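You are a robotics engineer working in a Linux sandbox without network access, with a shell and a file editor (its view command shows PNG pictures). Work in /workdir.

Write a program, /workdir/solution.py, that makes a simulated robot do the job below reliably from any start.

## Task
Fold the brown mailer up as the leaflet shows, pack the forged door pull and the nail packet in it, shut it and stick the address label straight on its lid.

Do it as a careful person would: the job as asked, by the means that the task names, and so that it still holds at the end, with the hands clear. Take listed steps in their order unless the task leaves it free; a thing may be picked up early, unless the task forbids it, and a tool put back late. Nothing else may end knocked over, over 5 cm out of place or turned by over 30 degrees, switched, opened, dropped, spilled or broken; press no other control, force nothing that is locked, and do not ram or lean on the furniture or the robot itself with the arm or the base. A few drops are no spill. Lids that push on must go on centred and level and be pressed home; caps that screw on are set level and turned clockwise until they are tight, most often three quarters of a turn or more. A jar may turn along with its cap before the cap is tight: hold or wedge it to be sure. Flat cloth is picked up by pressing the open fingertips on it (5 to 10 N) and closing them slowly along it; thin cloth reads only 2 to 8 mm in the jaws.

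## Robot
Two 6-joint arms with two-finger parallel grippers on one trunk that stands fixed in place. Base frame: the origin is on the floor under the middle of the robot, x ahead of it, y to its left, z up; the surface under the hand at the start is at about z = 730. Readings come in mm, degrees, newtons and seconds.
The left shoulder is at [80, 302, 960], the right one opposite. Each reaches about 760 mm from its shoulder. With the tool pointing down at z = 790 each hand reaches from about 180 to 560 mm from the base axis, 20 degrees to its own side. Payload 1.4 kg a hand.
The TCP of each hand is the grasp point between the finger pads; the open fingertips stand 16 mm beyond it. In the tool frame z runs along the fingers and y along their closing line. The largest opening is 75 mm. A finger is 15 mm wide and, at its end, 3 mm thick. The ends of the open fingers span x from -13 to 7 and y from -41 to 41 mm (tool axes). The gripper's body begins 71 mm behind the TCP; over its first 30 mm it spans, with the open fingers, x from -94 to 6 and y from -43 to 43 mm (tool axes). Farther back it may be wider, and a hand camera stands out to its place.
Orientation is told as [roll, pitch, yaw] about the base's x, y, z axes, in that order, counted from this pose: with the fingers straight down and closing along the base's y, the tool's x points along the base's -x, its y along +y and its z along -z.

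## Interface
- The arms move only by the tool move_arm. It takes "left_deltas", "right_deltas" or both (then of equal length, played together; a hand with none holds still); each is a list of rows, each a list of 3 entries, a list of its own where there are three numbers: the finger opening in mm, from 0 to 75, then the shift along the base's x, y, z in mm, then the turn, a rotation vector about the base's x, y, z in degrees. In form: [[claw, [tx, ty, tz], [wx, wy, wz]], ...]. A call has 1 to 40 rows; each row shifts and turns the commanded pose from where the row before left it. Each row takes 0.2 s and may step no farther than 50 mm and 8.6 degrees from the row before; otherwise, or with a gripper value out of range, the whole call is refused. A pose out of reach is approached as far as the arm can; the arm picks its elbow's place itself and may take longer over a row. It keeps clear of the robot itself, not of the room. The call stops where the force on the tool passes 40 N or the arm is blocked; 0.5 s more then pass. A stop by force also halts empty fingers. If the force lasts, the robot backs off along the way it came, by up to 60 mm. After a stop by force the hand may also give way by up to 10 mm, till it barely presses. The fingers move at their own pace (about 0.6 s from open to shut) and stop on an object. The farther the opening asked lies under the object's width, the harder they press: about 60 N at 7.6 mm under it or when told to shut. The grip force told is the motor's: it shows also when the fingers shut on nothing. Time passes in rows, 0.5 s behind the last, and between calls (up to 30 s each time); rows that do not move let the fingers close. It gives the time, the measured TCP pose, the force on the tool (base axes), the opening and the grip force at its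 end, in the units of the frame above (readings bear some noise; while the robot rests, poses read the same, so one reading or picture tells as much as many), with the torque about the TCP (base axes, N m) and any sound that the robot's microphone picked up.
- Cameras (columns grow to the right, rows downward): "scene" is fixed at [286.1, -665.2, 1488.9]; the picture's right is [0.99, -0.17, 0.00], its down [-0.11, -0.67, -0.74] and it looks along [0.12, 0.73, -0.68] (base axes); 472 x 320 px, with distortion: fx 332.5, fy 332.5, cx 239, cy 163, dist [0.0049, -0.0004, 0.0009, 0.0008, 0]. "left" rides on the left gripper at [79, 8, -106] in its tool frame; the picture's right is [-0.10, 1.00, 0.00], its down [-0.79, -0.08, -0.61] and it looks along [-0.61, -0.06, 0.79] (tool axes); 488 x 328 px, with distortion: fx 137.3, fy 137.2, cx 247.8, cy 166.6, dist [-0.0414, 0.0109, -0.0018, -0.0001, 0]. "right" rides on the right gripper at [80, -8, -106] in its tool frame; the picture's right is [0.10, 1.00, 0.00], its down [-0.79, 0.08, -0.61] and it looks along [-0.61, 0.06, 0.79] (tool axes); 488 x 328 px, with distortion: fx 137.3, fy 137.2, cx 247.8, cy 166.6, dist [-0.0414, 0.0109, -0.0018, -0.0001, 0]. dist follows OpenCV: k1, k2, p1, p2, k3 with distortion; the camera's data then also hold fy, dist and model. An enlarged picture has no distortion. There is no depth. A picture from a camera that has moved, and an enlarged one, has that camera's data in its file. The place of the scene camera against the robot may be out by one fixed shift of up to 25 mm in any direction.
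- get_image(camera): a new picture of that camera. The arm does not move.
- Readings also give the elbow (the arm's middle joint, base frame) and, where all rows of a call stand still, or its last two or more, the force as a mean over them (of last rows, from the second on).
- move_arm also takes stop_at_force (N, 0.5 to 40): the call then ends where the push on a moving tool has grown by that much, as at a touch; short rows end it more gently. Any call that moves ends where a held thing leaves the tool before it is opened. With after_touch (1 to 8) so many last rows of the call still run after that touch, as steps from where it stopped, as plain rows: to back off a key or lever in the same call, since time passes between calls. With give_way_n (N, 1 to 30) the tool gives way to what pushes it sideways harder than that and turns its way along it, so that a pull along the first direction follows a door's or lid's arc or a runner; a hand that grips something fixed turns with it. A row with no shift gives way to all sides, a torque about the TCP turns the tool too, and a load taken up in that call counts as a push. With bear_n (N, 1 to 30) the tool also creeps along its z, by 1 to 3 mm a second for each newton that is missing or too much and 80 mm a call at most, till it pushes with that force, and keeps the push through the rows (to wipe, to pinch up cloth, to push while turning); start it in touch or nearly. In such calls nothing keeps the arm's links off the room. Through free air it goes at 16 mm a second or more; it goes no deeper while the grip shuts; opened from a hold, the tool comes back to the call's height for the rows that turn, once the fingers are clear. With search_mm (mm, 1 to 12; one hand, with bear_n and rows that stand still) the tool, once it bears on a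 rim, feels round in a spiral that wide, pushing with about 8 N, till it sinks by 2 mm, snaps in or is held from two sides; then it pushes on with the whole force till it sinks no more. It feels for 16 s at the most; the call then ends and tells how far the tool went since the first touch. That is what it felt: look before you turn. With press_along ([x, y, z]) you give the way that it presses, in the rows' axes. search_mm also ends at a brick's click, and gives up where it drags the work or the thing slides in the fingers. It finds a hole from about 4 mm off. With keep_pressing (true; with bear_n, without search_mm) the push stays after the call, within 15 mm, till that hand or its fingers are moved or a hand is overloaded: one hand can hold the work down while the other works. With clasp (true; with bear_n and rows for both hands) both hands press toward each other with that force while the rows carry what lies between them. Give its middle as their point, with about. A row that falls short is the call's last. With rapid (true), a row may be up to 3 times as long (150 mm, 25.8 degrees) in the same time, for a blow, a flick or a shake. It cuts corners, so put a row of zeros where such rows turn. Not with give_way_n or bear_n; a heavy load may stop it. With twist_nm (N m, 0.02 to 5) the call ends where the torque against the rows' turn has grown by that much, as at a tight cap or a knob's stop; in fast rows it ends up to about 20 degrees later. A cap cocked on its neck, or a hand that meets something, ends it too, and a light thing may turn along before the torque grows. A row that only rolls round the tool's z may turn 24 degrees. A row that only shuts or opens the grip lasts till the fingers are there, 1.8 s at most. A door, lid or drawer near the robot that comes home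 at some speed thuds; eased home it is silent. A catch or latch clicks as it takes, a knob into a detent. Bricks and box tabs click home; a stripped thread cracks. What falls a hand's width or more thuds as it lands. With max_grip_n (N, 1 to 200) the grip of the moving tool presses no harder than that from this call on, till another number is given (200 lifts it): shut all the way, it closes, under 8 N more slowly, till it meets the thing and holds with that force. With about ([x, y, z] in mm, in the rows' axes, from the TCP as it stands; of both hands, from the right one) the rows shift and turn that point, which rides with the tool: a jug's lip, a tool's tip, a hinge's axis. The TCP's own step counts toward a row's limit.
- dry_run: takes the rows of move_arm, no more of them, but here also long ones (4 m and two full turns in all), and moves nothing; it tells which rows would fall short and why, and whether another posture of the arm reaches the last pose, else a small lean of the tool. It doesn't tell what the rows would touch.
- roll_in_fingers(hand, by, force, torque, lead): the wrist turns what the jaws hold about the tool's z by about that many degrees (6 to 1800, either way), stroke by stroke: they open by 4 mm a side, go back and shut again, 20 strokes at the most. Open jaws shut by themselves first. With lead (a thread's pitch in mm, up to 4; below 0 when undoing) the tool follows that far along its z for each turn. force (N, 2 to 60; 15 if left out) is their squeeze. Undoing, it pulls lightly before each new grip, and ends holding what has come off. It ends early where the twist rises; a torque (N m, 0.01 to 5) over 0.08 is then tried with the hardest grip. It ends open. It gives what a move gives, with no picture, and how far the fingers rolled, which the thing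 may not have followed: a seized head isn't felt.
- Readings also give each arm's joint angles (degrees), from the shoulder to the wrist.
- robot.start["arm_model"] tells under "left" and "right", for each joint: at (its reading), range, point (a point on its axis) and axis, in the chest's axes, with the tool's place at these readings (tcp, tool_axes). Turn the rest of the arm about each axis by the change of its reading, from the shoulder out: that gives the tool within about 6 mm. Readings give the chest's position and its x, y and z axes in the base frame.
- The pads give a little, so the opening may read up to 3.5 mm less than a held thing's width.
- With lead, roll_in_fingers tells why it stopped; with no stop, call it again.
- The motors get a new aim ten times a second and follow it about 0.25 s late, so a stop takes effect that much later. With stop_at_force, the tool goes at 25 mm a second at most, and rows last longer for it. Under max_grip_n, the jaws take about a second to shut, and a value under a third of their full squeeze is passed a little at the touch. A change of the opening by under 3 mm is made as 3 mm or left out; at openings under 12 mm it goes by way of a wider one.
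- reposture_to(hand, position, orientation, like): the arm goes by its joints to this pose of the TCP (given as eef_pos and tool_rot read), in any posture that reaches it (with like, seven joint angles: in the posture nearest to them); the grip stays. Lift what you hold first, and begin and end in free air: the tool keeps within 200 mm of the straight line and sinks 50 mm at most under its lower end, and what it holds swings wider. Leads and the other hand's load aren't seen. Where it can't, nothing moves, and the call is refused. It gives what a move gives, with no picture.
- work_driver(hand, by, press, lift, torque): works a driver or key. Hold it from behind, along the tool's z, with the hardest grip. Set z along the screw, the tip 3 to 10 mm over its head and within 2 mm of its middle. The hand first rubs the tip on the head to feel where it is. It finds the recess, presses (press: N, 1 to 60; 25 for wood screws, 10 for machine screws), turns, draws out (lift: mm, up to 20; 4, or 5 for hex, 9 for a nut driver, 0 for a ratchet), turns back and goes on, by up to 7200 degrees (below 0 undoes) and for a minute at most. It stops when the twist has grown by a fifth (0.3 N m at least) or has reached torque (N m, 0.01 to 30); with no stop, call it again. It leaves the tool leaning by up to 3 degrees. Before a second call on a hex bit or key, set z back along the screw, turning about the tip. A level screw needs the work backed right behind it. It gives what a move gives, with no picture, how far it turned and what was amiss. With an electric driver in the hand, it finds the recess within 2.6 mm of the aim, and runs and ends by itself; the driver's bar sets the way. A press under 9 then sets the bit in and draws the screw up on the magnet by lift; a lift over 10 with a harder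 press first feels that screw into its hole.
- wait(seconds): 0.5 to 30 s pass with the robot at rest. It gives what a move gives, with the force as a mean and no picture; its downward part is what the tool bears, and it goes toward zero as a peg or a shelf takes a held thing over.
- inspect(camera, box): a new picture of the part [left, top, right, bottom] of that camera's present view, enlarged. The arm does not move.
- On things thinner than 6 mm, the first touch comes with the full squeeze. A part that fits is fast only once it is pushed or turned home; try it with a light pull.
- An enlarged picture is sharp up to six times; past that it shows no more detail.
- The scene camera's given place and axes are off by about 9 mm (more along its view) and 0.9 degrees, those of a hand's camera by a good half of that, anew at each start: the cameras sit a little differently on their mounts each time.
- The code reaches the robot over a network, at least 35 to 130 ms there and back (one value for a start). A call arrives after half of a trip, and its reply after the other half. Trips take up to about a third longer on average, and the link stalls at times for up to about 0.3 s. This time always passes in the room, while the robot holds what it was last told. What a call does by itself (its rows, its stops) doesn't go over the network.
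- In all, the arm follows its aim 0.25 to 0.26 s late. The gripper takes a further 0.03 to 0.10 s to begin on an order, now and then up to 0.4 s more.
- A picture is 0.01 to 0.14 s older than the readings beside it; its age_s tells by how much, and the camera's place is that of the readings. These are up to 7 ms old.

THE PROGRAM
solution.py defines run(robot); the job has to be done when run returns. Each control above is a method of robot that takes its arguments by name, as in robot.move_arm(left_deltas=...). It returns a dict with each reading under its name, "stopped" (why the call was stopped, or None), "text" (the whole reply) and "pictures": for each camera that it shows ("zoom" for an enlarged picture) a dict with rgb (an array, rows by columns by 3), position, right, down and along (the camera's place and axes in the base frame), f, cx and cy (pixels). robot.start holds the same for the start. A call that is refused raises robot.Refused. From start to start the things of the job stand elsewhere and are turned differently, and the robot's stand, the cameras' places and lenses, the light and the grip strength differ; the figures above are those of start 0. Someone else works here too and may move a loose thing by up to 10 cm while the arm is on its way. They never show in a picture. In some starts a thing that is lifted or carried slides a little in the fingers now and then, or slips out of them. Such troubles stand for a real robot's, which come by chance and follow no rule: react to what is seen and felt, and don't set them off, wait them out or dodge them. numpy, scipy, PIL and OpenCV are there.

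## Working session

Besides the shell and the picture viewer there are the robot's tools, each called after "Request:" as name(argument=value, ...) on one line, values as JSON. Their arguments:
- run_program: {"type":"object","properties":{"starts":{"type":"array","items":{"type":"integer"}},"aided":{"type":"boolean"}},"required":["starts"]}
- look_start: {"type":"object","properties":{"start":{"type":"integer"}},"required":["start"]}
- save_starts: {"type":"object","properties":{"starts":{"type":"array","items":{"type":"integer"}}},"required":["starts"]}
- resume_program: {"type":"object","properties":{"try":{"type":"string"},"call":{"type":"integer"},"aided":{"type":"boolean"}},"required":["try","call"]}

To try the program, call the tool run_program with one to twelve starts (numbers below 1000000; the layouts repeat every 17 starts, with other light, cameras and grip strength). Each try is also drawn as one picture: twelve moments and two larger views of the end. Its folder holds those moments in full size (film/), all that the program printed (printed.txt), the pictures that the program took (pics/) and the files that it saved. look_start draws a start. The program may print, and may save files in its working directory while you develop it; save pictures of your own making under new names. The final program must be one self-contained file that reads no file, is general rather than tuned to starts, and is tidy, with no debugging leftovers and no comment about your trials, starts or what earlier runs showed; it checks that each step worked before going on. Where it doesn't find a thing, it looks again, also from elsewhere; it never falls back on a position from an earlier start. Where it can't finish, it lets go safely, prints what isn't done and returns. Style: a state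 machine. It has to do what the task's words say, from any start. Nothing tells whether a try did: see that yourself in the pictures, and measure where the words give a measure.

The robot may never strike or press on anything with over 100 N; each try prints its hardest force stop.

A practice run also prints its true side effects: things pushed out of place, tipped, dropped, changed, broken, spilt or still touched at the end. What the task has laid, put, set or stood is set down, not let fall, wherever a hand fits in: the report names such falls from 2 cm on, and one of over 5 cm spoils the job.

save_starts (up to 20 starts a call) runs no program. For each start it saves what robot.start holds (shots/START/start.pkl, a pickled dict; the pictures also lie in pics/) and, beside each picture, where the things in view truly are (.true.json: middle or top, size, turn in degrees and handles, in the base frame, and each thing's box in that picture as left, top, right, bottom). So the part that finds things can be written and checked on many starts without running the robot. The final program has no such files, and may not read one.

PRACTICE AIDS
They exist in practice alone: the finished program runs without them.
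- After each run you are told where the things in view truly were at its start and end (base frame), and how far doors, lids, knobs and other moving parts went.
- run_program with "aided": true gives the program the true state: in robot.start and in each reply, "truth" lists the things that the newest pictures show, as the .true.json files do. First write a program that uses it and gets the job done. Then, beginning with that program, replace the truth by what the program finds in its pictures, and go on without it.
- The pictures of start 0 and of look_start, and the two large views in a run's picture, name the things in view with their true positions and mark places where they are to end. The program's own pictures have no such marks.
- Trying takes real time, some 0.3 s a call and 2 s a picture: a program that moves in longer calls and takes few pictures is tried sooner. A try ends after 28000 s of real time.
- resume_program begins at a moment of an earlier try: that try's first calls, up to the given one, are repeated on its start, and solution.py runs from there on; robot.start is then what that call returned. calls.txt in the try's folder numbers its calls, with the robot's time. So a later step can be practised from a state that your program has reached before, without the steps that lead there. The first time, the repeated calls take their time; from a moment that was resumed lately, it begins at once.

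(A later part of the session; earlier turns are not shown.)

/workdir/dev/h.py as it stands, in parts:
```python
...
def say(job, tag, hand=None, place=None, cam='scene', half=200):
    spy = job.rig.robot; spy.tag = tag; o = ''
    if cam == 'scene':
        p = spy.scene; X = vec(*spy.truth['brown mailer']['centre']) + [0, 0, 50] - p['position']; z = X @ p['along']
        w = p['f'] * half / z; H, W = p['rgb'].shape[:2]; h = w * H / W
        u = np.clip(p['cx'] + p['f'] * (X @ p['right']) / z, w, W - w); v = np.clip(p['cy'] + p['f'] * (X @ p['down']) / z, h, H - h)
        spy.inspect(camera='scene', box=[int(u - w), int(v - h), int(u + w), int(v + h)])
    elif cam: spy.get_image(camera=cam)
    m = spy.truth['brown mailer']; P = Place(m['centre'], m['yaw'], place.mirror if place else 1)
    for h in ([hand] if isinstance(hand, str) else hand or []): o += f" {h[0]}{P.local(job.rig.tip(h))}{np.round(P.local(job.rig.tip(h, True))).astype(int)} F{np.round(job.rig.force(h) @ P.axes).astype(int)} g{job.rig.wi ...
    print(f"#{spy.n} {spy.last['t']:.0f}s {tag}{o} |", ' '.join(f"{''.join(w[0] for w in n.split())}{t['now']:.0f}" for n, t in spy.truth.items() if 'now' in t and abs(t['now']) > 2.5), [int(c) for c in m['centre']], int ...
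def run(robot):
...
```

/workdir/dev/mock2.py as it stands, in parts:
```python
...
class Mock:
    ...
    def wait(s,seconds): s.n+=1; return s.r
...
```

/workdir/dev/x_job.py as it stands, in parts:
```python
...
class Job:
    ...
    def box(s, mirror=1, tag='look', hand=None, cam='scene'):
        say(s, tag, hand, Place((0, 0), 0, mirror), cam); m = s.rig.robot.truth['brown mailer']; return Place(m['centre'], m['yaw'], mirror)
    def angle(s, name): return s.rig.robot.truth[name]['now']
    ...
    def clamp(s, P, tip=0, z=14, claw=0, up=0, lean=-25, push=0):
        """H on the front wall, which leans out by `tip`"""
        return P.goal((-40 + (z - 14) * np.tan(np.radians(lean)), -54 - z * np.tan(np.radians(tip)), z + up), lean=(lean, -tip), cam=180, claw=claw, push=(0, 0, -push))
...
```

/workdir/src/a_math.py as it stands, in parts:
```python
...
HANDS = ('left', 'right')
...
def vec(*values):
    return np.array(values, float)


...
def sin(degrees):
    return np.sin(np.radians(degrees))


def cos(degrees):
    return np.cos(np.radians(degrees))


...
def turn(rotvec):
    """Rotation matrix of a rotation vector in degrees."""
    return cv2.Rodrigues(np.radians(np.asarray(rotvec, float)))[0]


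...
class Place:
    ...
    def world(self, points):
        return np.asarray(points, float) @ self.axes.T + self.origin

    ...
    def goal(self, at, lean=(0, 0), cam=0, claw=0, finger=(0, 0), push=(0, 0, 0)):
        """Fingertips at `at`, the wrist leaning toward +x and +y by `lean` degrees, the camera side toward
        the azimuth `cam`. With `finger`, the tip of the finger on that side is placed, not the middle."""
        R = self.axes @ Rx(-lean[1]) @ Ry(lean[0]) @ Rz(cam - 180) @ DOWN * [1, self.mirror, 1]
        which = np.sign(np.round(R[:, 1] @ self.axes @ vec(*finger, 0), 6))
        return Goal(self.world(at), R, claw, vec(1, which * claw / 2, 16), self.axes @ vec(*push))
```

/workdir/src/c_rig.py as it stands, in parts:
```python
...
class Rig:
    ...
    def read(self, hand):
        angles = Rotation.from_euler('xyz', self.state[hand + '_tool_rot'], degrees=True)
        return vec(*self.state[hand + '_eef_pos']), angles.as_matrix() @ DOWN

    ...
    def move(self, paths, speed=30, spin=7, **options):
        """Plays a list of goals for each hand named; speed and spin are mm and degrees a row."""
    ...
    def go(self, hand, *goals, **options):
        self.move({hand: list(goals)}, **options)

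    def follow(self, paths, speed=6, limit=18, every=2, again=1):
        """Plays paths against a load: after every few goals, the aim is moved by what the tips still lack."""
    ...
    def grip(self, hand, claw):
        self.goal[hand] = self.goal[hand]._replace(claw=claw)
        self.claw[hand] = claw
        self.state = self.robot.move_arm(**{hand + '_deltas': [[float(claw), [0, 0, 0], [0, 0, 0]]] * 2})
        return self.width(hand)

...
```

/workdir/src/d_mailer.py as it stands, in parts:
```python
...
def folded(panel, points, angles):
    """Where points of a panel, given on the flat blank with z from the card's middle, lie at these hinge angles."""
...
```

```bash
cd /workdir; cat >> dev/x_job.py <<'E'
    def lid_angle(s): return s.angle('back wall') + s.angle('lid') - 90
    def on_lid(s, P, g, phi, wing=0, tuck=0):
        """g is given for an upright lid"""
        if wing: g = swing(g, P, (77.3, 54, 0), (0, 0, -1), wing)
        if tuck: g = swing(g, P, (0, 54, 156.8), (1, 0, 0), tuck)
        return swing(g, P, (0, 54, 52.3), (1, 0, 0), phi)
    def take(s):
        rig, H = s.rig, s.H; P = s.box(s.m)
        rig.go(H, s.clamp(P, 0, 110, 34), s.clamp(P, 0, 62, 34)); rig.go(H, s.clamp(P, 0, 28, 34), speed=12); print('grip', rig.grip(H, 0))
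        rig.go(H, s.clamp(P, 0, 28, push=10), speed=5)
    def wings(s):
        s.W, s.H, s.m = 'left', 'right', -1
        return 'wing_roll'
    def wing_roll(s):
        rig, W = s.rig, s.W; s.take(); P = s.box(s.m); ph = s.lid_angle(); a0 = s.angle(('left' if s.m < 0 else 'right') + ' wing')
        g = lambda a, claw, out=0, phi=ph: s.on_lid(P, P.goal((99 + out * sin(38), 54, 112 + out * cos(38)), lean=(38, 0), cam=0, claw=claw), phi, a)
        rig.go(W, g(a0, 44, 110), g(a0, 44, 45)); rig.go(W, g(a0, 44), speed=12); print('grip', rig.grip(W, 0)); say(s, 'grip', HANDS, P)
        rig.go(W, *[g(a, 0, phi=-4) for a in (20, 40, 60)], speed=10); say(s, '60', HANDS, P)
        rig.go(W, *[g(a, 0, phi=-4) for a in (80, 100, 118)], speed=10); say(s, '118', HANDS, P); rig.wait(5)
        rig.go(W, *[g(a, 0, phi=-4) for a in (100, 80, 68)], speed=10); rig.grip(W, 24); rig.go(W, g(68, 24, 50, -4), speed=15); say(s, 'rel', HANDS, P)
        return 'wing_pinch'
    def wing_pinch(s):
        rig, W = s.rig, s.W; P = s.box(s.m); ph = s.lid_angle()
        g = lambda x, claw, back=9: s.on_lid(P, P.goal((x, 54 + back - claw / 2, 114), lean=(40, 0), cam=0, claw=claw), ph)
        rig.go(W, g(135, 36)); rig.go(W, g(100, 36), g(72, 36), speed=8); say(s, '72', HANDS, P)
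        rig.go(W, g(66, 28, 2), g(56, 28, 2), speed=5); say(s, '56', HANDS, P)
        rig.go(W, g(46, 26, 2), speed=5); say(s, '46', HANDS, P)
        rig.go(W, g(44, 12, 2), speed=2); say(s, 'pinch', HANDS, P); rig.wait(4)
        rig.go(W, g(44, 28, 4), g(70, 34, 7), g(135, 40), speed=8); say(s, 'rel', HANDS, P)
        if s.m == 1: return 'tuck_roll'
        rig.go(W, g(190, 40), P.goal((200, -90, 200), lean=(25, -10), cam=-90))
        s.let_go(); rig.go(s.H, P.goal((-200, -90, 200), lean=(-25, -10), cam=-90))
        s.W, s.H, s.m = 'right', 'left', 1
        return 'wing_roll'
    def let_go(s):
        rig, H = s.rig, s.H; P = s.box(s.m)
        rig.go(H, s.clamp(P, 0, 28), speed=5); rig.grip(H, 30); rig.go(H, s.clamp(P, 0, 100, 30))
    def tuck_roll(s):
        rig, W = s.rig, s.W; P = s.box(s.m); ph = s.lid_angle(); t0 = s.angle('tuck flap')
        g = lambda t, phi, claw, out=0: s.on_lid(P, P.goal((30 + out * sin(40), 54, 156.8 + 18 + out * cos(40)), lean=(40, 0), cam=0, claw=claw), phi, 0, t)
        rig.go(W, g(t0, ph, 44, 130), g(t0, ph, 44, 50)); rig.go(W, g(t0, ph, 44), speed=12); print('grip', rig.grip(W, 0)); say(s, 'grip', HANDS, P)
        rig.go(W, *[g(t, p, 0) for t, p in ((30, -8), (60, -12))], speed=10); say(s, '60', HANDS, P)
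        rig.go(W, *[g(t, p, 0) for t, p in ((80, -14), (95, -15))], speed=10); say(s, '95', HANDS, P); rig.wait(6)
        rig.go(W, *[g(t, p, 0) for t, p in ((75, -12), (55, -10))], speed=10); rig.grip(W, 24); rig.go(W, g(55, -10, 24, 60), speed=15); say(s, 'rel', HANDS, P)
        s.let_go(); rig.go(s.H, P.goal((-200, -30, 150), lean=(-25, -10), cam=-90)); say(s, 'free')
        return 'shut'
def swing(g, P, point, axis, a):
    R = turn(P.axes @ vec(*axis) * a * P.mirror); o = P.world(point); return g._replace(p=o + R @ (g.p - o), R=R @ g.R, push=R @ g.push)
E
python3 - <<'E'
import pickle
ck=pickle.load(open('/workdir/runs/062_start9/ck_387.pkl','rb')); print(list(ck['truth'])); print(ck['truth']['lid']); print(ck['truth']['address label'] if 'address label' in ck['truth'] else '')
E
STOP=shut ./b 062_start9 387; python3 dev/mock2.py
```

```text
['brown mailer', 'forged door pull', 'inside', 'nail packet', 'address label', 'left front ear', 'right front ear', 'left inner wall', 'right inner wall', 'left wall top', 'right wall top', 'left outer wall', 'right outer wall', 'front wall', 'right back ear', 'left back ear', 'right lid wing', 'back wall', 'tuck flap', 'lid', 'left lid wing']
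{'name': 'brown mailer lid', 'centre': [471.0, 45.0, 834.0], 'moves': 'turns', 'axis': [-0.02, -1.0, 0.0], 'pivot': [462.0, 46.0, 782.0], 'now': -10.0, 'shut_open': [90.0, 0.0]}
{'name': 'address label', 'centre': [586.0, -218.0, 805.0], 'size': [89.0, 45.0, 0.0], 'yaw': -87.0, 'tilt': 0, 'foot_top_z': [805.0, 806.0]}
File "/workdir/solution.py", line 362, in step
    def step(s, state): s.cal(); return getattr(s, state)()
                                        ~~~~~~~~~~~~~~~~~^^
  File "/workdir/solution.py", line 592, in wing_roll
    rig, W = s.rig, s.W; s.take(); P = s.box(s.m); ph = s.lid_angle(); a0 = s.angle(('left' if s.m < 0 else 'right') + ' wing')
                                                                            ~~~~~~~^^^^^^^^^^^^^^^^^^^^^^^^^^^^^^^^^^^^^^^^^^^^
  File "/workdir/solution.py", line 365, in angle
    def angle(s, name): return s.rig.robot.truth[name]['now']
                               ~~~~~~~~~~~~~~~~~^^^^^^
KeyError: 'left wing'

 []
mock 393 calls 538 s
```

```bash
cd /workdir; sed -i "s/('left' if s.m < 0 else 'right') + ' wing')/('left' if s.m < 0 else 'right') + ' lid wing')/" dev/x_job.py; STOP=shut ./b 062_start9 387; python3 dev/mock2.py
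```

```text
 []
mock 477 calls 630 sMOCK 394 [256] {'room left': (-10, array([  2.,  50.,  44.,  95.,  53., -90.]))}
MOCK 459 [280] {'room right': (-2, array([ 19.,  46.,  33.,  87.,  51., -61.]))}
```

Request:
resume_program(try="062_start9", call=387, aided=true)

```text
start 9: the program ran to its end; ended at 540 s after 8 calls; force stops 0; side effects: pc box front is still touched; picture: runs/063_start9/film.png
truly, at the start (base frame, mm): brown mailer middle [415.0, 78.0, 731.0], turned -111.0 degrees; forged door pull middle [519.0, 365.0, 744.0], turned 118.0 degrees; brown mailer inside top [419.0, 77.0, 733.0], turned -111.0 degrees; nail packet middle [407.0, 354.0, 739.0], turned 157.0 degrees; address label middle [586.0, -218.0, 805.0], turned -87.0 degrees; brown mailer left front ear middle [381.0, 207.0, 731.0], turned to -0.0 degrees (shut 90.0, open 0.0); brown mailer right front ear middle [303.0, 5.0, 731.0], turned to -0.0 degrees (shut 90.0, open 0.0); brown mailer left inner wall middle [477.0, 238.0, 731.0], turned to 0.0 degrees (shut 90.0, open 0.0); brown mailer right inner wall middle [353.0, -82.0, 731.0], turned to 0.0 degrees (shut 90.0, open 0.0); brown mailer left wall top middle [466.0, 211.0, 731.0], turned to 0.0 degrees (shut 90.0, open 0.0); brown mailer right wall top middle [363.0, -55.0, 731.0], turned to 0.0 degrees (shut 90.0, open 0.0); brown mailer left outer wall middle [456.0, 184.0, 731.0], turned to -0.0 degrees (shut 90.0, open 0.0); brown mailer right outer wall middle [374.0, -28.0, 731.0], turned to -0.0 degrees (shut 90.0, open 0.0); brown mailer front wall middle [341.0, 107.0, 731.0], turned to 0.0 degrees (shut 90.0, open 0.0); brown mailer right back ear middle [449.0, -51.0, 731.0], turned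 to 0.0 degrees (shut 90.0, open 0.0); brown mailer left back ear middle [527.0, 151.0, 731.0], turned to 0.0 degrees (shut 90.0, open 0.0)
truly, at the end (base frame, mm): brown mailer middle [407.0, 48.0, 731.0], turned -91.0 degrees; forged door pull middle [431.0, 51.0, 747.0], turned 88.0 degrees; brown mailer inside top [411.0, 48.0, 733.0], turned -91.0 degrees; nail packet middle [393.0, 51.0, 742.0], turned 89.0 degrees; address label middle [586.0, -218.0, 805.0], turned -87.0 degrees; brown mailer right front ear middle [375.0, -37.0, 756.0], turned to 89.5 degrees (shut 90.0, open 0.0); brown mailer front wall middle [353.0, 48.0, 757.0], turned to 90.1 degrees (shut 90.0, open 0.0); brown mailer right wall top middle [406.0, -38.0, 783.0], turned to 80.7 degrees (shut 90.0, open 0.0); brown mailer right inner wall middle [406.0, -34.0, 759.0], turned to 98.3 degrees (shut 90.0, open 0.0); brown mailer right outer wall middle [406.0, -41.0, 757.0], turned to 89.5 degrees (shut 90.0, open 0.0); brown mailer back wall middle [461.0, 47.0, 757.0], turned to 89.4 degrees (shut 90.0, open 0.0); brown mailer left lid wing middle [472.0, 142.0, 835.0], turned to -1.0 degrees (shut 90.0, open 0.0); brown mailer right lid wing middle [470.0, -49.0, 835.0], turned to 0.1 degrees (shut 90.0, open 0.0); brown mailer lid middle [471.0, 47.0, 834.0], turned to -9.9 degrees (shut 90.0, open 0.0); brown mailer left inner wall middle [408.0, 129.0, 757.0], turned to 88.0 degrees (shut 90.0, open 0.0); brown mailer left wall top middle [408.0, 133.0, 782.0], turned to 91.2 degrees (shut 90.0, open 0.0)
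truly, parts that move: brown mailer left front ear turns from 90 (shut) to 0 (open) degrees: -0 at the start, -0 to -0 on the way, -0 at the end; brown mailer right front ear turns from 90 (shut) to 0 (open) degrees: -0 at the start, -0 to 89.5 on the way, 89.5 at the end; brown mailer left inner wall turns from 90 (shut) to 0 (open) degrees: 0 at the start, 0 to 88 on the way, 88 at the end; brown mailer right inner wall turns from 90 (shut) to 0 (open) degrees: 0 at the start, 0 to 98.3 on the way, 98.3 at the end; brown mailer left wall top turns from 90 (shut) to 0 (open) degrees: 0 at the start, 0 to 91.2 on the way, 91.2 at the end; brown mailer right wall top turns from 90 (shut) to 0 (open) degrees: 0 at the start, 0 to 80.7 on the way, 80.7 at the end; brown mailer left outer wall turns from 90 (shut) to 0 (open) degrees: -0 at the start, -0 to 89.4 on the way, 89.4 at the end; brown mailer right outer wall turns from 90 (shut) to 0 (open) degrees: -0 at the start, -0 to 89.5 on the way, 89.5 at the end
== wings @387
== wing_roll @387
#388 531s look | lfe90 rfe90 liw88 riw98 lwt91 rwt81 low89 row90 fw90 rbe90 lbe90 bw89 tf7 l-10 [407, 47, 731] -91 
grip 2.6
#393 539s look | lfe90 rfe90 liw88 riw98 lwt91 rwt81 low89 row90 fw90 rbe90 lbe90 bw89 tf7 l-10 [407, 48, 731] -91 
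TROUBLE #394 left hand out of reach, approached as far as the arm can row 6 (row 6: joint 4 at its end (1 is at the shoulder); short by 15.0 mm and 4.0 degrees) line [691, 362, 594, 263, 260]
#395 540s end l[172.9  75.3 188. ][173  70 186] F[ -1 -10  -3] g45.5 r[-50.1 -56.2  29.9][-49 -55  32] F[-4 -1 12] g2.6 | lfe90 rfe90 liw88 riw98 lwt91 rwt81 low89 row90 fw90 rbe90 lbe90 bw89 tf7 l-10 [407, 48, 731] -91
```

```bash
cd /workdir; python3 - <<'E'
s=open('dev/x_job.py').read()
s=s.replace("P.goal((99 + out * sin(38), 54, 112 + out * cos(38)), lean=(38, 0)","P.goal((99 + out, 54, 112), lean=(38, 0)")
s=s.replace("rig.go(W, g(a0, 44, 110), g(a0, 44, 45))","rig.go(W, g(a0, 44, 90), g(a0, 44, 45))")
s=s.replace("g(68, 24, 50, -4), speed=15)","g(68, 24, 36, -4), speed=15)")
s=s.replace("rig.go(W, g(t0, ph, 44, 130), g(t0, ph, 44, 50))","rig.go(W, s.on_lid(P, P.goal((130, 54, 175), lean=(40, 0), cam=0, claw=44), ph), s.on_lid(P, P.goal((90, 54, 175), lean=(40, 0), cam=0, claw=44), ph))")
open('dev/x_job.py','w').write(s)
E
STOP=shut ./b 062_start9 387; python3 dev/mock2.py
```

```text
 []
mock 477 calls 629 s
```

Request:
resume_program(try="062_start9", call=387, aided=true)

```text
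start 9: the program ran to its end; ended at 664 s after 90 calls; force stops 0; side effects: none; picture: runs/064_start9/film.png
truly, at the start (base frame, mm): brown mailer middle [415.0, 78.0, 731.0], turned -111.0 degrees; forged door pull middle [519.0, 365.0, 744.0], turned 118.0 degrees; brown mailer inside top [419.0, 77.0, 733.0], turned -111.0 degrees; nail packet middle [407.0, 354.0, 739.0], turned 157.0 degrees; address label middle [586.0, -218.0, 805.0], turned -87.0 degrees; brown mailer left front ear middle [381.0, 207.0, 731.0], turned to -0.0 degrees (shut 90.0, open 0.0); brown mailer right front ear middle [303.0, 5.0, 731.0], turned to -0.0 degrees (shut 90.0, open 0.0); brown mailer left inner wall middle [477.0, 238.0, 731.0], turned to 0.0 degrees (shut 90.0, open 0.0); brown mailer right inner wall middle [353.0, -82.0, 731.0], turned to 0.0 degrees (shut 90.0, open 0.0); brown mailer left wall top middle [466.0, 211.0, 731.0], turned to 0.0 degrees (shut 90.0, open 0.0); brown mailer right wall top middle [363.0, -55.0, 731.0], turned to 0.0 degrees (shut 90.0, open 0.0); brown mailer left outer wall middle [456.0, 184.0, 731.0], turned to -0.0 degrees (shut 90.0, open 0.0); brown mailer right outer wall middle [374.0, -28.0, 731.0], turned to -0.0 degrees (shut 90.0, open 0.0); brown mailer front wall middle [341.0, 107.0, 731.0], turned to 0.0 degrees (shut 90.0, open 0.0); brown mailer right back ear middle [449.0, -51.0, 731.0], turned to 0.0 degrees (shut 90.0, open 0.0); brown mailer left back ear middle [527.0, 151.0, 731.0], turned to 0.0 degrees (shut 90.0, open 0.0)
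truly, at the end (base frame, mm): brown mailer middle [415.0, 48.0, 731.0], turned -91.0 degrees; forged door pull middle [439.0, 51.0, 747.0], turned 88.0 degrees; brown mailer inside top [419.0, 48.0, 733.0], turned -91.0 degrees; nail packet middle [400.0, 52.0, 742.0], turned 89.0 degrees; address label middle [586.0, -218.0, 805.0], turned -87.0 degrees; brown mailer tuck flap middle [477.0, 46.0, 901.0], turned to 54.9 degrees (shut 90.0, open 0.0); brown mailer right lid wing middle [462.0, -28.0, 839.0], turned to 98.0 degrees (shut 90.0, open 0.0); brown mailer lid middle [481.0, 47.0, 834.0], turned to -11.5 degrees (shut 90.0, open 0.0); brown mailer right wall top middle [413.0, -37.0, 783.0], turned to 80.8 degrees (shut 90.0, open 0.0); brown mailer left lid wing middle [465.0, 122.0, 839.0], turned to 96.7 degrees (shut 90.0, open 0.0); brown mailer left wall top middle [417.0, 133.0, 782.0], turned to 91.0 degrees (shut 90.0, open 0.0); brown mailer left outer wall middle [417.0, 136.0, 757.0], turned to 89.4 degrees (shut 90.0, open 0.0); brown mailer right inner wall middle [413.0, -34.0, 759.0], turned to 98.3 degrees (shut 90.0, open 0.0); brown mailer left front ear middle [386.0, 133.0, 755.0], turned to 89.5 degrees (shut 90.0, open 0.0); brown mailer right outer wall middle [413.0, -41.0, 757.0], turned to 89.5 degrees (shut 90.0, open 0.0); brown mailer left inner wall middle [417.0, 129.0, 757.0], turned to 88.2 degrees (shut 90.0, open 0.0)
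truly, parts that move: brown mailer left front ear turns from 90 (shut) to 0 (open) degrees: -0 at the start, -0 to 89.5 on the way, 89.5 at the end; brown mailer right front ear turns from 90 (shut) to 0 (open) degrees: -0 at the start, -0 to -0 on the way, -0 at the end; brown mailer left inner wall turns from 90 (shut) to 0 (open) degrees: 0 at the start, 0 to 88.2 on the way, 88.2 at the end; brown mailer right inner wall turns from 90 (shut) to 0 (open) degrees: 0 at the start, 0 to 98.3 on the way, 98.3 at the end; brown mailer left wall top turns from 90 (shut) to 0 (open) degrees: 0 at the start, 0 to 91.2 on the way, 91 at the end; brown mailer right wall top turns from 90 (shut) to 0 (open) degrees: 0 at the start, 0 to 80.8 on the way, 80.8 at the end; brown mailer left outer wall turns from 90 (shut) to 0 (open) degrees: -0 at the start, -0 to 89.4 on the way, 89.4 at the end; brown mailer right outer wall turns from 90 (shut) to 0 (open) degrees: -0 at the start, -0 to 89.5 on the way, 89.5 at the end
, 731] -90 
#448 625s 72 l[-47.5 -54.8  29.8][-46 -52  32] F[-2  0 12] g2.9 r[ 75.4  46.4 116.8][ 77  42 114] F[ 4 -7  0] g36.0 | lfe90 rfe90 liw88 riw98 lwt91 rwt81 low89 row90 fw90 rbe90 lbe90 rlw105 bw91 tf3 l-8 llw97 [413, 50, 731] -90 
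#450 626s 56 l[-47.6 -54.8  29.8][-46 -53  32] F[-1 -2 12] g2.9 r[ 64.6  45.2 115.7][ 67  41 113] F[ 6 -7  0] g28.1 | lfe90 rfe90 liw88 riw98 lwt91 rwt81 low89 row90 fw90 rbe90 lbe90 rlw127 bw91 tf3 l-6 llw97 [413, 50, 732] -90 
#452 628s 46 l[-47.6 -54.8  29.8][-45 -51  33] F[ 0  0 12] g2.9 r[ 53.8  46.4 115. ][ 57  42 112] F[ 7 -7  0] g25.2 | lfe90 rfe90 liw88 riw98 lwt91 rwt81 low89 row90 fw90 rbe90 lbe90 rlw143 bw91 tf3 l-6 llw97 [413, 50, 732] -90 
#454 629s pinch l[-47.6 -54.8  29.8][-45 -51  33] F[-1  0 13] g2.9 r[ 50.4  54.3 115. ][ 53  48 111] F[ 6 -9 -1] g10.4 | lfe90 rfe90 liw88 riw98 lwt91 rwt81 low89 row90 fw90 rbe90 lbe90 rlw168 bw91 tf3 l-6 llw97 [413, 50, 732] -90 
#457 637s rel l[-48.  -55.2  29.6][-46 -53  32] F[-1 -2 13] g2.9 r[133.7  51.5 115.2][133  56 117] F[-2  8 -1] g40.0 | lfe90 rfe90 liw88 riw98 lwt91 rwt81 low89 row90 fw90 rbe90 lbe90 rlw98 bw90 tf3 l-6 llw97 [413, 48, 731] -91 
== tuck_roll @457
#458 637s look | lfe90 rfe90 liw88 riw98 lwt91 rwt81 low89 row90 fw90 rbe90 lbe90 rlw98 bw90 tf3 l-6 llw97 [413, 48, 731] -91 
grip 2.0
#462 642s grip l[-47.9 -55.2  29.6][-46 -52  32] F[ 0  0 12] g2.9 r[ 30.3  65.2 177. ][ 29  69 180] F[-2  7  2] g2.0 | lfe90 rfe90 liw88 riw98 lwt91 rwt81 low89 row90 fw90 rbe90 lbe90 rlw98 bw90 tf4 l-7 llw97 [413, 48, 731] -91 
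#464 644s 60 l[-47.9 -55.1  29.6][-46 -53  32] F[-2 -1 13] g2.9 r[ 31.3  60.1 166.3][ 32  62 168] F[4 0 3] g2.0 | lfe90 rfe90 liw88 riw98 lwt91 rwt81 low89 row90 fw90 rbe90 lbe90 rlw98 bw90 tf59 l-13 llw97 [413, 48, 732] -91 
#466 646s 95 l[-46.9 -55.   29.6][-45 -52  32] F[-1  0 12] g2.9 r[ 31.2  63.8 155.2][ 31  65 158] F[ 3 -1  4] g2.0 | lfe90 rfe90 liw88 riw98 lwt91 rwt81 low89 row90 fw90 rbe90 lbe89 rlw98 bw89 tf96 l-16 llw97 [413, 49, 732] -91 
#471 657s rel l[-46.9 -55.8  29.6][-45 -52  32] F[-2  0 13] g2.9 r[ 66.5  30.1 205.4][ 66  31 207] F[-3  4 -1] g24.1 | lfe90 rfe90 liw88 riw98 lwt91 rwt81 low89 row90 fw90 rbe90 lbe89 rlw98 bw89 tf55 l-12 llw97 [414, 49, 731] -91 
#472 657s look | lfe90 rfe90 liw88 riw98 lwt91 rwt81 low89 row90 fw90 rbe90 lbe89 rlw98 bw89 tf55 l-12 llw97 [414, 49, 731] -91 
#477 664s free | lfe90 rfe90 liw88 riw98 lwt91 rwt81 low89 row90 fw90 rbe90 lbe89 rlw98 bw89 tf55 l-12 llw97 [415, 48, 731] -91 
== shut @477
```

```bash
cd /workdir
python3 - <<'E'
s=open('dev/x_job.py').read()
s=s.replace("def swing(g, P",'''    def shut(s):
        rig, W, H = s.rig, s.W, s.H; P = s.box(s.m); ph = s.lid_angle(); t0 = s.angle('tuck flap'); X = 0
        def face(phi, t, off=2, r=27, lean=(35, -8), push=0):
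            return P.goal(folded('tuck', (X, 209.5 + r, -1.3 - off), {'back': 90, 'lid': phi, 'tuck': t}), lean=lean, cam=0)
        rig.go(W, face(ph, t0, 25, lean=(25, -8))); rig.go(W, face(ph, t0, 2, lean=(25, -8)), speed=8)
        rig.follow({W: [face(p, t) for p, t in ((5, 57), (18, 59), (30, 61), (40, 64))]}, again=0, speed=10); say(s, '40', W, P)
        rig.follow({W: [face(p, t) for p, t in ((48, 68), (54, 74))]}, again=0); say(s, '54', W, P)
        P = s.box(s.m)
        stop = lambda y, z, push=0: P.goal((10, y, z), lean=(-35, 10), cam=180, push=(0, 0, -push))
        rig.go(H, P.goal((-160, 80, 110), lean=(-35, 0), cam=180), stop(85, 40), stop(72, 9)); rig.go(H, stop(69, 0), stop(69, -1, 20), speed=5); say(s, 'stop', HANDS, P)
        for path in (((57, 84), (59, 94)), ((60, 104), (61, 112)), ((62, 115),), ((66, 115), (70, 113)), ((73, 110), (76, 108))):
            rig.follow({W: [face(p, t) for p, t in path]}, again=0, speed=5, limit=28); say(s, f'{path[-1]}', HANDS, P)
        rig.go(W, face(74, 90), face(70, 70), speed=6); say(s, 'rel', HANDS, P)
        top = lambda z, push=0: P.goal((0, -42, z), lean=(25, -5), cam=0, push=(0, 0, -push))
        rig.move({W: [P.goal((0, -70, 105), lean=(30, -5)), top(100)], H: [stop(75, 10), stop(85, 60), P.goal((-160, 60, 130), lean=(-35, 0), cam=180)]}, speed=20); say(s, 'over', W, P)
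        for z, f in ((72, 0), (62, 0), (56, 5), (55, 12)):
            rig.go(W, top(z, f), speed=4); say(s, 'home', W, P)
        rig.wait(10); rig.go(W, top(80), P.goal((160, -40, 130), lean=(25, -5))); say(s, 'free'); rig.wait(20); say(s, 'later')
        return 'label'
def swing(g, P''')
open('dev/x_job.py','w').write(s)
E
STOP=label ./b 064_start9 477; python3 dev/mock2.py
```

```text
 []
mock 516 calls 699 s
```

Request:
resume_program(try="064_start9", call=477, aided=true)

```text
start 9: the program ran to its end; ended at 731 s after 39 calls; force stops 0; side effects: none; picture: runs/065_start9/film.png
truly, at the start (base frame, mm): brown mailer middle [415.0, 78.0, 731.0], turned -111.0 degrees; forged door pull middle [519.0, 365.0, 744.0], turned 118.0 degrees; brown mailer inside top [419.0, 77.0, 733.0], turned -111.0 degrees; nail packet middle [407.0, 354.0, 739.0], turned 157.0 degrees; address label middle [586.0, -218.0, 805.0], turned -87.0 degrees; brown mailer left front ear middle [381.0, 207.0, 731.0], turned to -0.0 degrees (shut 90.0, open 0.0); brown mailer right front ear middle [303.0, 5.0, 731.0], turned to -0.0 degrees (shut 90.0, open 0.0); brown mailer left inner wall middle [477.0, 238.0, 731.0], turned to 0.0 degrees (shut 90.0, open 0.0); brown mailer right inner wall middle [353.0, -82.0, 731.0], turned to 0.0 degrees (shut 90.0, open 0.0); brown mailer left wall top middle [466.0, 211.0, 731.0], turned to 0.0 degrees (shut 90.0, open 0.0); brown mailer right wall top middle [363.0, -55.0, 731.0], turned to 0.0 degrees (shut 90.0, open 0.0); brown mailer left outer wall middle [456.0, 184.0, 731.0], turned to -0.0 degrees (shut 90.0, open 0.0); brown mailer right outer wall middle [374.0, -28.0, 731.0], turned to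 -0.0 degrees (shut 90.0, open 0.0); brown mailer front wall middle [341.0, 107.0, 731.0], turned to 0.0 degrees (shut 90.0, open 0.0); brown mailer right back ear middle [449.0, -51.0, 731.0], turned to 0.0 degrees (shut 90.0, open 0.0); brown mailer left back ear middle [527.0, 151.0, 731.0], turned to 0.0 degrees (shut 90.0, open 0.0)
truly, at the end (base frame, mm): brown mailer middle [442.0, 45.0, 731.0], turned -87.0 degrees; forged door pull middle [464.0, 50.0, 747.0], turned 89.0 degrees; brown mailer inside top [446.0, 45.0, 733.0], turned -87.0 degrees; nail packet middle [427.0, 48.0, 742.0], turned 93.0 degrees; address label middle [586.0, -218.0, 805.0], turned -87.0 degrees; brown mailer left lid wing middle [445.0, 120.0, 814.0], turned to 96.6 degrees (shut 90.0, open 0.0); brown mailer right lid wing middle [451.0, -29.0, 814.0], turned to 97.9 degrees (shut 90.0, open 0.0); brown mailer left wall top middle [438.0, 130.0, 782.0], turned to 91.0 degrees (shut 90.0, open 0.0); brown mailer right wall top middle [446.0, -40.0, 783.0], turned to 80.8 degrees (shut 90.0, open 0.0); brown mailer left outer wall middle [438.0, 133.0, 757.0], turned to 89.4 degrees (shut 90.0, open 0.0); brown mailer left inner wall middle [439.0, 126.0, 757.0], turned to 88.2 degrees (shut 90.0, open 0.0); brown mailer right outer wall middle [446.0, -44.0, 757.0], turned to 89.5 degrees (shut 90.0, open 0.0); brown mailer right inner wall middle [446.0, -36.0, 759.0], turned to 98.3 degrees (shut 90.0, open 0.0); brown mailer tuck flap middle [409.0, 43.0, 864.0], turned to 55.1 degrees (shut 90.0, open 0.0); brown mailer lid middle [463.0, 46.0, 824.0], turned to 36.9 degrees (shut 90.0, open 0.0); brown mailer front wall middle [388.0, 43.0, 757.0], turned to 90.5 degrees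 (shut 90.0, open 0.0)
truly, parts that move: brown mailer left front ear turns from 90 (shut) to 0 (open) degrees: -0 at the start, -0 to 89.5 on the way, 89.5 at the end; brown mailer right front ear turns from 90 (shut) to 0 (open) degrees: -0 at the start, -0 to -0 on the way, -0 at the end; brown mailer left inner wall turns from 90 (shut) to 0 (open) degrees: 0 at the start, 0 to 88.2 on the way, 88.2 at the end; brown mailer right inner wall turns from 90 (shut) to 0 (open) degrees: 0 at the start, 0 to 98.3 on the way, 98.3 at the end; brown mailer left wall top turns from 90 (shut) to 0 (open) degrees: 0 at the start, 0 to 91.2 on the way, 91 at the end; brown mailer right wall top turns from 90 (shut) to 0 (open) degrees: 0 at the start, 0 to 80.8 on the way, 80.8 at the end; brown mailer left outer wall turns from 90 (shut) to 0 (open) degrees: -0 at the start, -0 to 89.5 on the way, 89.4 at the end; brown mailer right outer wall turns from 90 (shut) to 0 (open) degrees: -0 at the start, -0 to 89.5 on the way, 89.5 at the end
 -3.1][ 9 70  6] F[-3  3 23] g0.0 r[ -0.  -63.8  87.6][ -1 -63  89] F[ 0 -1  4] g0.0 | lfe90 rfe90 liw88 riw98 lwt91 rwt81 low90 row90 fw91 rbe90 lbe89 rlw98 bw92 tf76 l54 llw97 [423, 48, 731] -90 
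#493 682s (61, 112) l[ 6.1 62.  -3.1][10 70  6] F[-2  3 22] g0.0 r[ -0.2 -59.3  79.4][  2 -63  78] F[ 4 -6  4] g0.0 | lfe90 rfe90 liw88 riw98 lwt91 rwt81 low90 row90 fw91 rbe90 lbe89 rlw98 bw92 tf87 l56 llw97 [423, 48, 731] -90 
#495 683s (62, 115) l[ 6.1 62.  -3. ][10 70  6] F[-3  4 23] g0.0 r[ -0.4 -59.   76.7][  2 -63  74] F[ 5 -7  3] g0.0 | lfe90 rfe90 liw88 riw98 lwt91 rwt81 low90 row90 fw91 rbe90 lbe89 rlw98 bw92 tf88 l58 llw97 [423, 48, 731] -90 
#497 685s (70, 113) l[ 6.2 62.  -3. ][ 9 70  5] F[-4  3 23] g0.0 r[ -0.4 -61.   64.3][ -2 -61  66] F[ 0 -2  5] g0.0 | lfe90 rfe90 liw88 riw98 lwt91 rwt81 low90 row90 fw91 rbe90 lbe89 rlw98 bw92 tf89 l64 llw97 [423, 48, 731] -90 
#499 686s (76, 108) l[ 6.2 62.  -3. ][10 70  6] F[-3  3 22] g0.0 r[ -0.9 -63.3  54.7][ -3 -62  57] F[0 0 5] g0.0 | lfe90 rfe90 liw88 riw98 lwt91 rwt81 low90 row90 fw91 rbe90 lbe89 rlw98 bw92 tf86 l69 llw97 [423, 48, 731] -90 
#501 688s rel l[ 6.2 62.1 -2.9][ 9 69  5] F[-3  3 22] g0.0 r[ -3.1 -71.9  71.7][ -5 -70  74] F[-3  4 -1] g0.0 | lfe90 rfe90 liw88 riw98 lwt91 rwt81 low90 row90 fw91 rbe90 lbe89 rlw98 bw92 tf74 l63 llw97 [423, 48, 731] -90 
#503 691s over r[ -8.1 -63.5 104.3][ -6 -67 102] F[ 3 -6  1] g0.0 | lfe90 rfe90 liw88 riw98 lwt91 rwt81 low90 row90 fw90 rbe90 lbe89 rlw98 bw92 tf69 l48 llw97 [436, 46, 731] -89 
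#505 694s home r[ -6.6 -69.9  76.2][ -8 -70  77] F[-1 -2  4] g0.0 | lfe90 rfe90 liw88 riw98 lwt91 rwt81 low90 row90 fw90 rbe90 lbe89 rlw98 bw92 tf74 l59 llw97 [439, 45, 731] -88 
#507 695s home r[ -5.9 -69.9  66.5][ -8 -69  68] F[-1 -1  4] g0.0 | lfe90 rfe90 liw88 riw98 lwt91 rwt81 low90 row90 fw90 rbe90 lbe89 rlw98 bw92 tf76 l64 llw97 [439, 45, 731] -88 
#509 696s home r[ -2.6 -73.8  55.9][ -4 -74  57] F[-1 -2  3] g0.0 | lfe90 rfe90 liw88 riw98 lwt91 rwt81 low90 row90 fw90 rbe90 lbe89 rlw98 bw92 tf74 l60 llw97 [440, 45, 731] -88 
#511 698s home r[  0.7 -77.7  47.6][  2 -80  47] F[ 2 -4  2] g0.0 | lfe90 rfe90 liw88 riw98 lwt91 rwt81 low90 row90 fw90 rbe90 lbe89 rlw98 bw92 tf73 l57 llw97 [442, 45, 731] -88 
#514 710s free | lfe90 rfe90 liw88 riw98 lwt91 rwt81 low89 row90 fw90 rbe90 lbe89 rlw98 bw92 tf55 l37 llw97 [442, 45, 731] -87 
#516 731s later | lfe90 rfe90 liw88 riw98 lwt91 rwt81 low89 row90 fw90 rbe90 lbe89 rlw98 bw92 tf55 l37 llw97 [442, 45, 731] -87 
== label @516
```

```bash
cd /workdir; sed 's/lfe90.*lbe89//' runs/065_start9/printed.txt | head -12; ./pv 065_start9 3 0.9 482 484 489 491 495 499
```

```text
== shut @477
#478 664s look |  rlw98 bw89 tf55 l-12 llw97 [415, 48, 731] -91 
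#483 670s 40 r[  0.6 -40.3 130.4][ -2 -36 134] F[-3  5  2] g0.0 |  rlw98 bw92 tf69 l37 llw97 [415, 48, 731] -91 
#485 672s 54 r[  0.6 -55.3 104.7][  0 -54 106] F[2 0 5] g0.0 |  rlw98 bw92 tf71 l51 llw97 [415, 48, 731] -91 
#486 672s look |  rlw98 bw92 tf71 l51 llw97 [415, 48, 731] -91 
#489 680s stop l[ 4.8 69.8 -3.1][ 8 78  6] F[-4  4 23] g0.0 r[  0.7 -55.2 104.2][  0 -55 105] F[2 0 3] g0.0 |  rlw98 bw92 tf71 l51 llw97 [415, 48, 731] -91 
#491 681s (59, 94) l[ 6.1 61.9 -3.1][ 9 70  6] F[-3  3 23] g0.0 r[ -0.  -63.8  87.6][ -1 -63  89] F[ 0 -1  4] g0.0 |  rlw98 bw92 tf76 l54 llw97 [423, 48, 731] -90 
#493 682s (61, 112) l[ 6.1 62.  -3.1][10 70  6] F[-2  3 22] g0.0 r[ -0.2 -59.3  79.4][  2 -63  78] F[ 4 -6  4] g0.0 |  rlw98 bw92 tf87 l56 llw97 [423, 48, 731] -90 
#495 683s (62, 115) l[ 6.1 62.  -3. ][10 70  6] F[-3  4 23] g0.0 r[ -0.4 -59.   76.7][  2 -63  74] F[ 5 -7  3] g0.0 |  rlw98 bw92 tf88 l58 llw97 [423, 48, 731] -90 
#497 685s (70, 113) l[ 6.2 62.  -3. ][ 9 70  5] F[-4  3 23] g0.0 r[ -0.4 -61.   64.3][ -2 -61  66] F[ 0 -2  5] g0.0 |  rlw98 bw92 tf89 l64 llw97 [423, 48, 731] -90 
#499 686s (76, 108) l[ 6.2 62.  -3. ][10 70  6] F[-3  3 22] g0.0 r[ -0.9 -63.3  54.7][ -3 -62  57] F[0 0 5] g0.0 |  rlw98 bw92 tf86 l69 llw97 [423, 48, 731] -90 
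#501 688s rel l[ 6.2 62.1 -2.9][ 9 69  5] F[-3  3 22] g0.0 r[ -3.1 -71.9  71.7][ -5 -70  74] F[-3  4 -1] g0.0 |  rlw98 bw92 tf74 l63 llw97 [423, 48, 731] -90 
```

View /workdir/v/m.png

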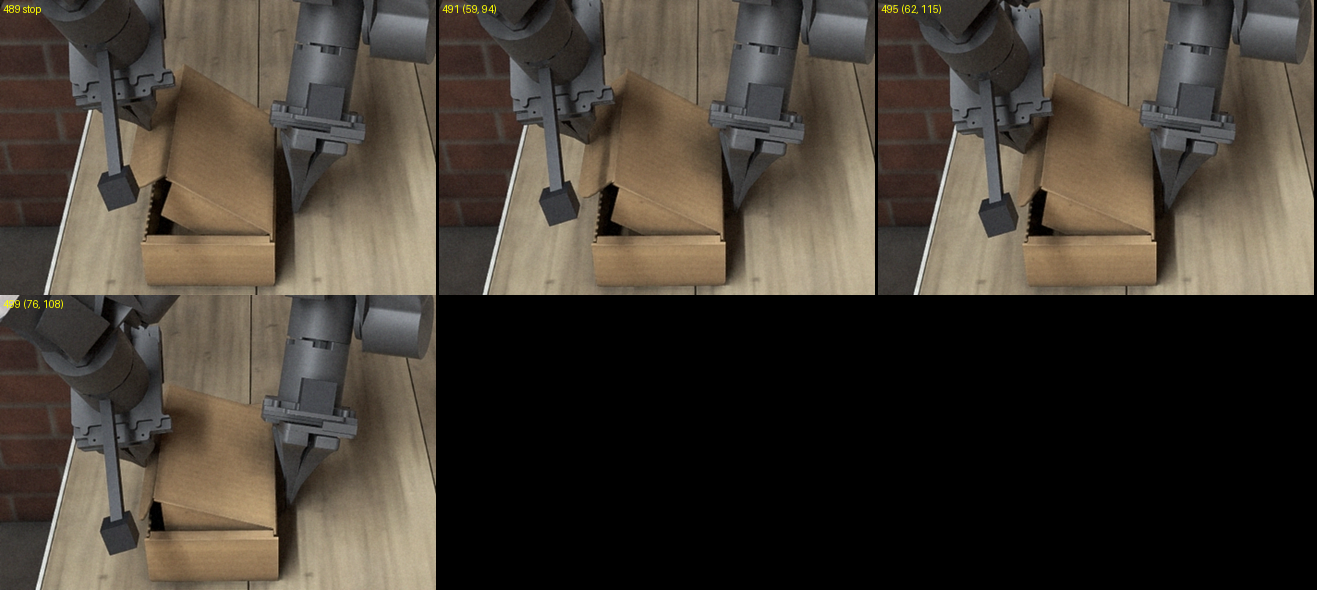

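```bash
cd /workdir; python3 - <<'E'
s=open('dev/x_job.py').read()
a=s.index("        for path in (((57, 84)"); b=s.index("        rig.wait(10); rig.go(W, top(80)")
s=s[:a]+'''        lean = (35, -14)
        rig.follow({W: [face(p, t, lean=lean) for p, t in ((56, 84), (58, 94), (59, 102))]}, again=1, speed=5); P = s.box(s.m, 'butt', HANDS)
        rig.follow({W: [face(p, t, lean=lean) for p, t in ((59, 106), (60, 116))]}, again=2, speed=5, limit=30); P = s.box(s.m, 'in', HANDS)
        bias = rig.goal[W].p - face(60, 116).p
        for p, t in ((65, 115), (70, 113), (75, 110)):
            g = face(p, t, lean=lean); rig.go(W, g._replace(p=g.p + bias), speed=3); say(s, f'{p}', HANDS, P)
        rig.go(W, face(75, 100, lean=lean), face(75, 90, 10, lean=lean), speed=5); say(s, 'rel', HANDS, P)
        top = lambda z, push=0: P.goal((0, -38, z), lean=(25, -5), cam=0, push=(0, 0, -push))
        rig.move({W: [P.goal((0, -75, 115), lean=(30, -5)), top(110)], H: [stop(75, 10), stop(85, 60), P.goal((-160, 60, 130), lean=(-35, 0), cam=180)]}, speed=20); say(s, 'over', W, P)
        for z, f in ((72, 0), (62, 0), (56, 5), (55, 12)):
            rig.go(W, top(z, f), speed=4); say(s, 'home', W, P)
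'''+s[b:]
open('dev/x_job.py','w').write(s)
s=open('dev/h.py').read()
s=s.replace("if 'now' in t and abs(t['now']) > 2.5)","if 'now' in t and abs(t['now']) > 2.5 and not (abs(t['now'] - 90) < 2.5 and 'lid' != n and 'tuck' not in n))")
open('dev/h.py','w').write(s)
E
STOP=label ./b 064_start9 477; python3 dev/mock2.py
```

```text
 []
mock 520 calls 703 s
```

Request:
resume_program(try="064_start9", call=477, aided=true)

```text
start 9: the program ran to its end; ended at 736 s after 43 calls; force stops 0; side effects: none; picture: runs/066_start9/film.png
truly, at the start (base frame, mm): brown mailer middle [415.0, 78.0, 731.0], turned -111.0 degrees; forged door pull middle [519.0, 365.0, 744.0], turned 118.0 degrees; brown mailer inside top [419.0, 77.0, 733.0], turned -111.0 degrees; nail packet middle [407.0, 354.0, 739.0], turned 157.0 degrees; address label middle [586.0, -218.0, 805.0], turned -87.0 degrees; brown mailer left front ear middle [381.0, 207.0, 731.0], turned to -0.0 degrees (shut 90.0, open 0.0); brown mailer right front ear middle [303.0, 5.0, 731.0], turned to -0.0 degrees (shut 90.0, open 0.0); brown mailer left inner wall middle [477.0, 238.0, 731.0], turned to 0.0 degrees (shut 90.0, open 0.0); brown mailer right inner wall middle [353.0, -82.0, 731.0], turned to 0.0 degrees (shut 90.0, open 0.0); brown mailer left wall top middle [466.0, 211.0, 731.0], turned to 0.0 degrees (shut 90.0, open 0.0); brown mailer right wall top middle [363.0, -55.0, 731.0], turned to 0.0 degrees (shut 90.0, open 0.0); brown mailer left outer wall middle [456.0, 184.0, 731.0], turned to -0.0 degrees (shut 90.0, open 0.0); brown mailer right outer wall middle [374.0, -28.0, 731.0], turned to -0.0 degrees (shut 90.0, open 0.0); brown mailer front wall middle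 [341.0, 107.0, 731.0], turned to 0.0 degrees (shut 90.0, open 0.0); brown mailer right back ear middle [449.0, -51.0, 731.0], turned to 0.0 degrees (shut 90.0, open 0.0); brown mailer left back ear middle [527.0, 151.0, 731.0], turned to 0.0 degrees (shut 90.0, open 0.0)
truly, at the end (base frame, mm): brown mailer middle [441.0, 46.0, 731.0], turned -88.0 degrees; forged door pull middle [462.0, 51.0, 747.0], turned 90.0 degrees; brown mailer inside top [445.0, 46.0, 733.0], turned -88.0 degrees; nail packet middle [424.0, 50.0, 742.0], turned 91.0 degrees; address label middle [586.0, -218.0, 805.0], turned -87.0 degrees; brown mailer left lid wing middle [448.0, 121.0, 818.0], turned to 96.6 degrees (shut 90.0, open 0.0); brown mailer right lid wing middle [452.0, -28.0, 818.0], turned to 97.8 degrees (shut 90.0, open 0.0); brown mailer left wall top middle [438.0, 131.0, 782.0], turned to 90.9 degrees (shut 90.0, open 0.0); brown mailer right wall top middle [443.0, -39.0, 783.0], turned to 80.8 degrees (shut 90.0, open 0.0); brown mailer left outer wall middle [438.0, 135.0, 757.0], turned to 89.4 degrees (shut 90.0, open 0.0); brown mailer right outer wall middle [443.0, -42.0, 757.0], turned to 89.5 degrees (shut 90.0, open 0.0); brown mailer left inner wall middle [438.0, 128.0, 757.0], turned to 88.3 degrees (shut 90.0, open 0.0); brown mailer right inner wall middle [443.0, -35.0, 759.0], turned to 98.3 degrees (shut 90.0, open 0.0); brown mailer tuck flap middle [417.0, 45.0, 868.0], turned to 63.8 degrees (shut 90.0, open 0.0); brown mailer lid middle [466.0, 47.0, 827.0], turned to 32.3 degrees (shut 90.0, open 0.0); brown mailer front wall middle [387.0, 45.0, 757.0], turned to 89.9 degrees (shut 90.0, open 0.0)
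truly, parts that move: brown mailer left front ear turns from 90 (shut) to 0 (open) degrees: -0 at the start, -0 to 89.5 on the way, 89.5 at the end; brown mailer right front ear turns from 90 (shut) to 0 (open) degrees: -0 at the start, -0 to -0 on the way, -0 at the end; brown mailer left inner wall turns from 90 (shut) to 0 (open) degrees: 0 at the start, 0 to 88.3 on the way, 88.3 at the end; brown mailer right inner wall turns from 90 (shut) to 0 (open) degrees: 0 at the start, 0 to 98.3 on the way, 98.3 at the end; brown mailer left wall top turns from 90 (shut) to 0 (open) degrees: 0 at the start, 0 to 91 on the way, 90.9 at the end; brown mailer right wall top turns from 90 (shut) to 0 (open) degrees: 0 at the start, 0 to 80.8 on the way, 80.8 at the end; brown mailer left outer wall turns from 90 (shut) to 0 (open) degrees: -0 at the start, -0 to 89.5 on the way, 89.4 at the end; brown mailer right outer wall turns from 90 (shut) to 0 (open) degrees: -0 at the start, -0 to 89.5 on the way, 89.5 at the end
== shut @477
#478 664s look | riw98 rwt81 rlw98 tf55 l-12 llw97 [415, 48, 731] -91 
#483 670s 40 r[  1.  -40.4 130. ][ -2 -36 134] F[-3  5  2] g0.0 | riw98 rwt81 rlw98 tf68 l38 llw97 [415, 48, 731] -91 
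#485 672s 54 r[  1.3 -55.5 104.9][  0 -54 107] F[ 2 -1  5] g0.0 | riw98 rwt81 rlw98 tf69 l52 llw97 [415, 48, 731] -91 
#486 672s look | riw98 rwt81 rlw98 tf69 l52 llw97 [415, 48, 731] -91 
#489 680s stop l[ 5.1 70.7 -2.7][ 8 77  5] F[-3  2 21] g0.0 r[  1.4 -55.7 104.2][  1 -56 105] F[ 2 -1  4] g0.0 | riw98 rwt81 rlw98 tf69 l52 llw97 [415, 48, 731] -91 
#493 683s butt l[ 4.2 63.9 -2.7][ 7 70  5] F[-4  1 22] g0.0 r[  3.  -56.   80.7][  6 -60  78] F[ 5 -8  3] g0.0 | riw98 rwt81 rlw98 tf85 l60 llw97 [422, 49, 731] -93 
#497 686s in l[ 4.2 64.  -2.7][ 6 71  5] F[-5  2 22] g0.0 r[ -0.  -42.2  77.7][  3 -47  74] F[ 5 -9  3] g0.0 | riw98 rwt81 rlw98 tf113 l58 llw97 [422, 49, 731] -93 
#499 687s 65 l[ 5.3 63.8 -2.7][ 8 70  5] F[-5  1 23] g0.0 r[ -1.4 -43.   72.2][ -2 -43  73] F[ 1 -3  4] g0.0 | riw98 rwt81 rlw98 tf114 l57 llw97 [422, 49, 731] -92 
#501 688s 70 l[ 5.3 63.9 -2.7][ 8 70  5] F[-5  1 23] g0.0 r[ -1.9 -45.6  63.6][ -4 -46  65] F[ 0 -4  6] g0.0 | riw98 rwt81 rlw98 tf112 l59 llw97 [422, 49, 731] -92 
#503 690s 75 l[ 5.4 62.9 -2.7][ 8 69  5] F[-4  1 22] g0.0 r[ -1.5 -52.3  52.6][ -3 -53  54] F[ 1 -5  7] g0.0 | riw98 rwt81 rlw98 tf104 l66 llw97 [423, 49, 731] -92 
#505 692s rel l[ 5.4 62.8 -2.7][ 8 70  6] F[-5  1 23] g0.0 r[  0.2 -68.   56.1][ -1 -67  57] F[-4  3 -2] g0.0 | riw98 rwt81 rlw98 tf79 l44 llw97 [423, 49, 731] -92 
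#507 696s over r[ -4.7 -47.9 115.2][ -2 -51 113] F[ 4 -6  0] g0.0 | riw98 rwt81 rlw98 tf72 l32 llw97 [431, 48, 731] -91 
#509 698s home r[ -1.5 -52.9  78. ][ -3 -53  79] F[ 0 -2  4] g0.0 | riw98 rwt81 rlw98 tf91 l39 llw97 [433, 48, 731] -90 
#511 700s home r[ -2.3 -54.4  68.2][ -4 -54  70] F[-1 -1  4] g0.0 | riw98 rwt81 rlw98 tf93 l43 llw97 [434, 47, 731] -90 
#513 701s home r[ -0.3 -60.9  55.9][ -2 -60  58] F[-2 -1  3] g0.0 | riw98 rwt81 rlw98 tf91 l46 llw97 [438, 47, 731] -89 
#515 702s home r[  1.3 -65.8  48.3][  1 -65  49] F[ 0 -1  3] g0.0 | riw98 rwt81 rlw98 tf89 l47 llw97 [440, 46, 731] -89 
#518 715s free | riw98 rwt81 rlw98 tf64 l32 llw97 [441, 46, 731] -88 
#520 736s later | riw98 rwt81 rlw98 tf64 l32 llw97 [441, 46, 731] -88 
== label @520
```

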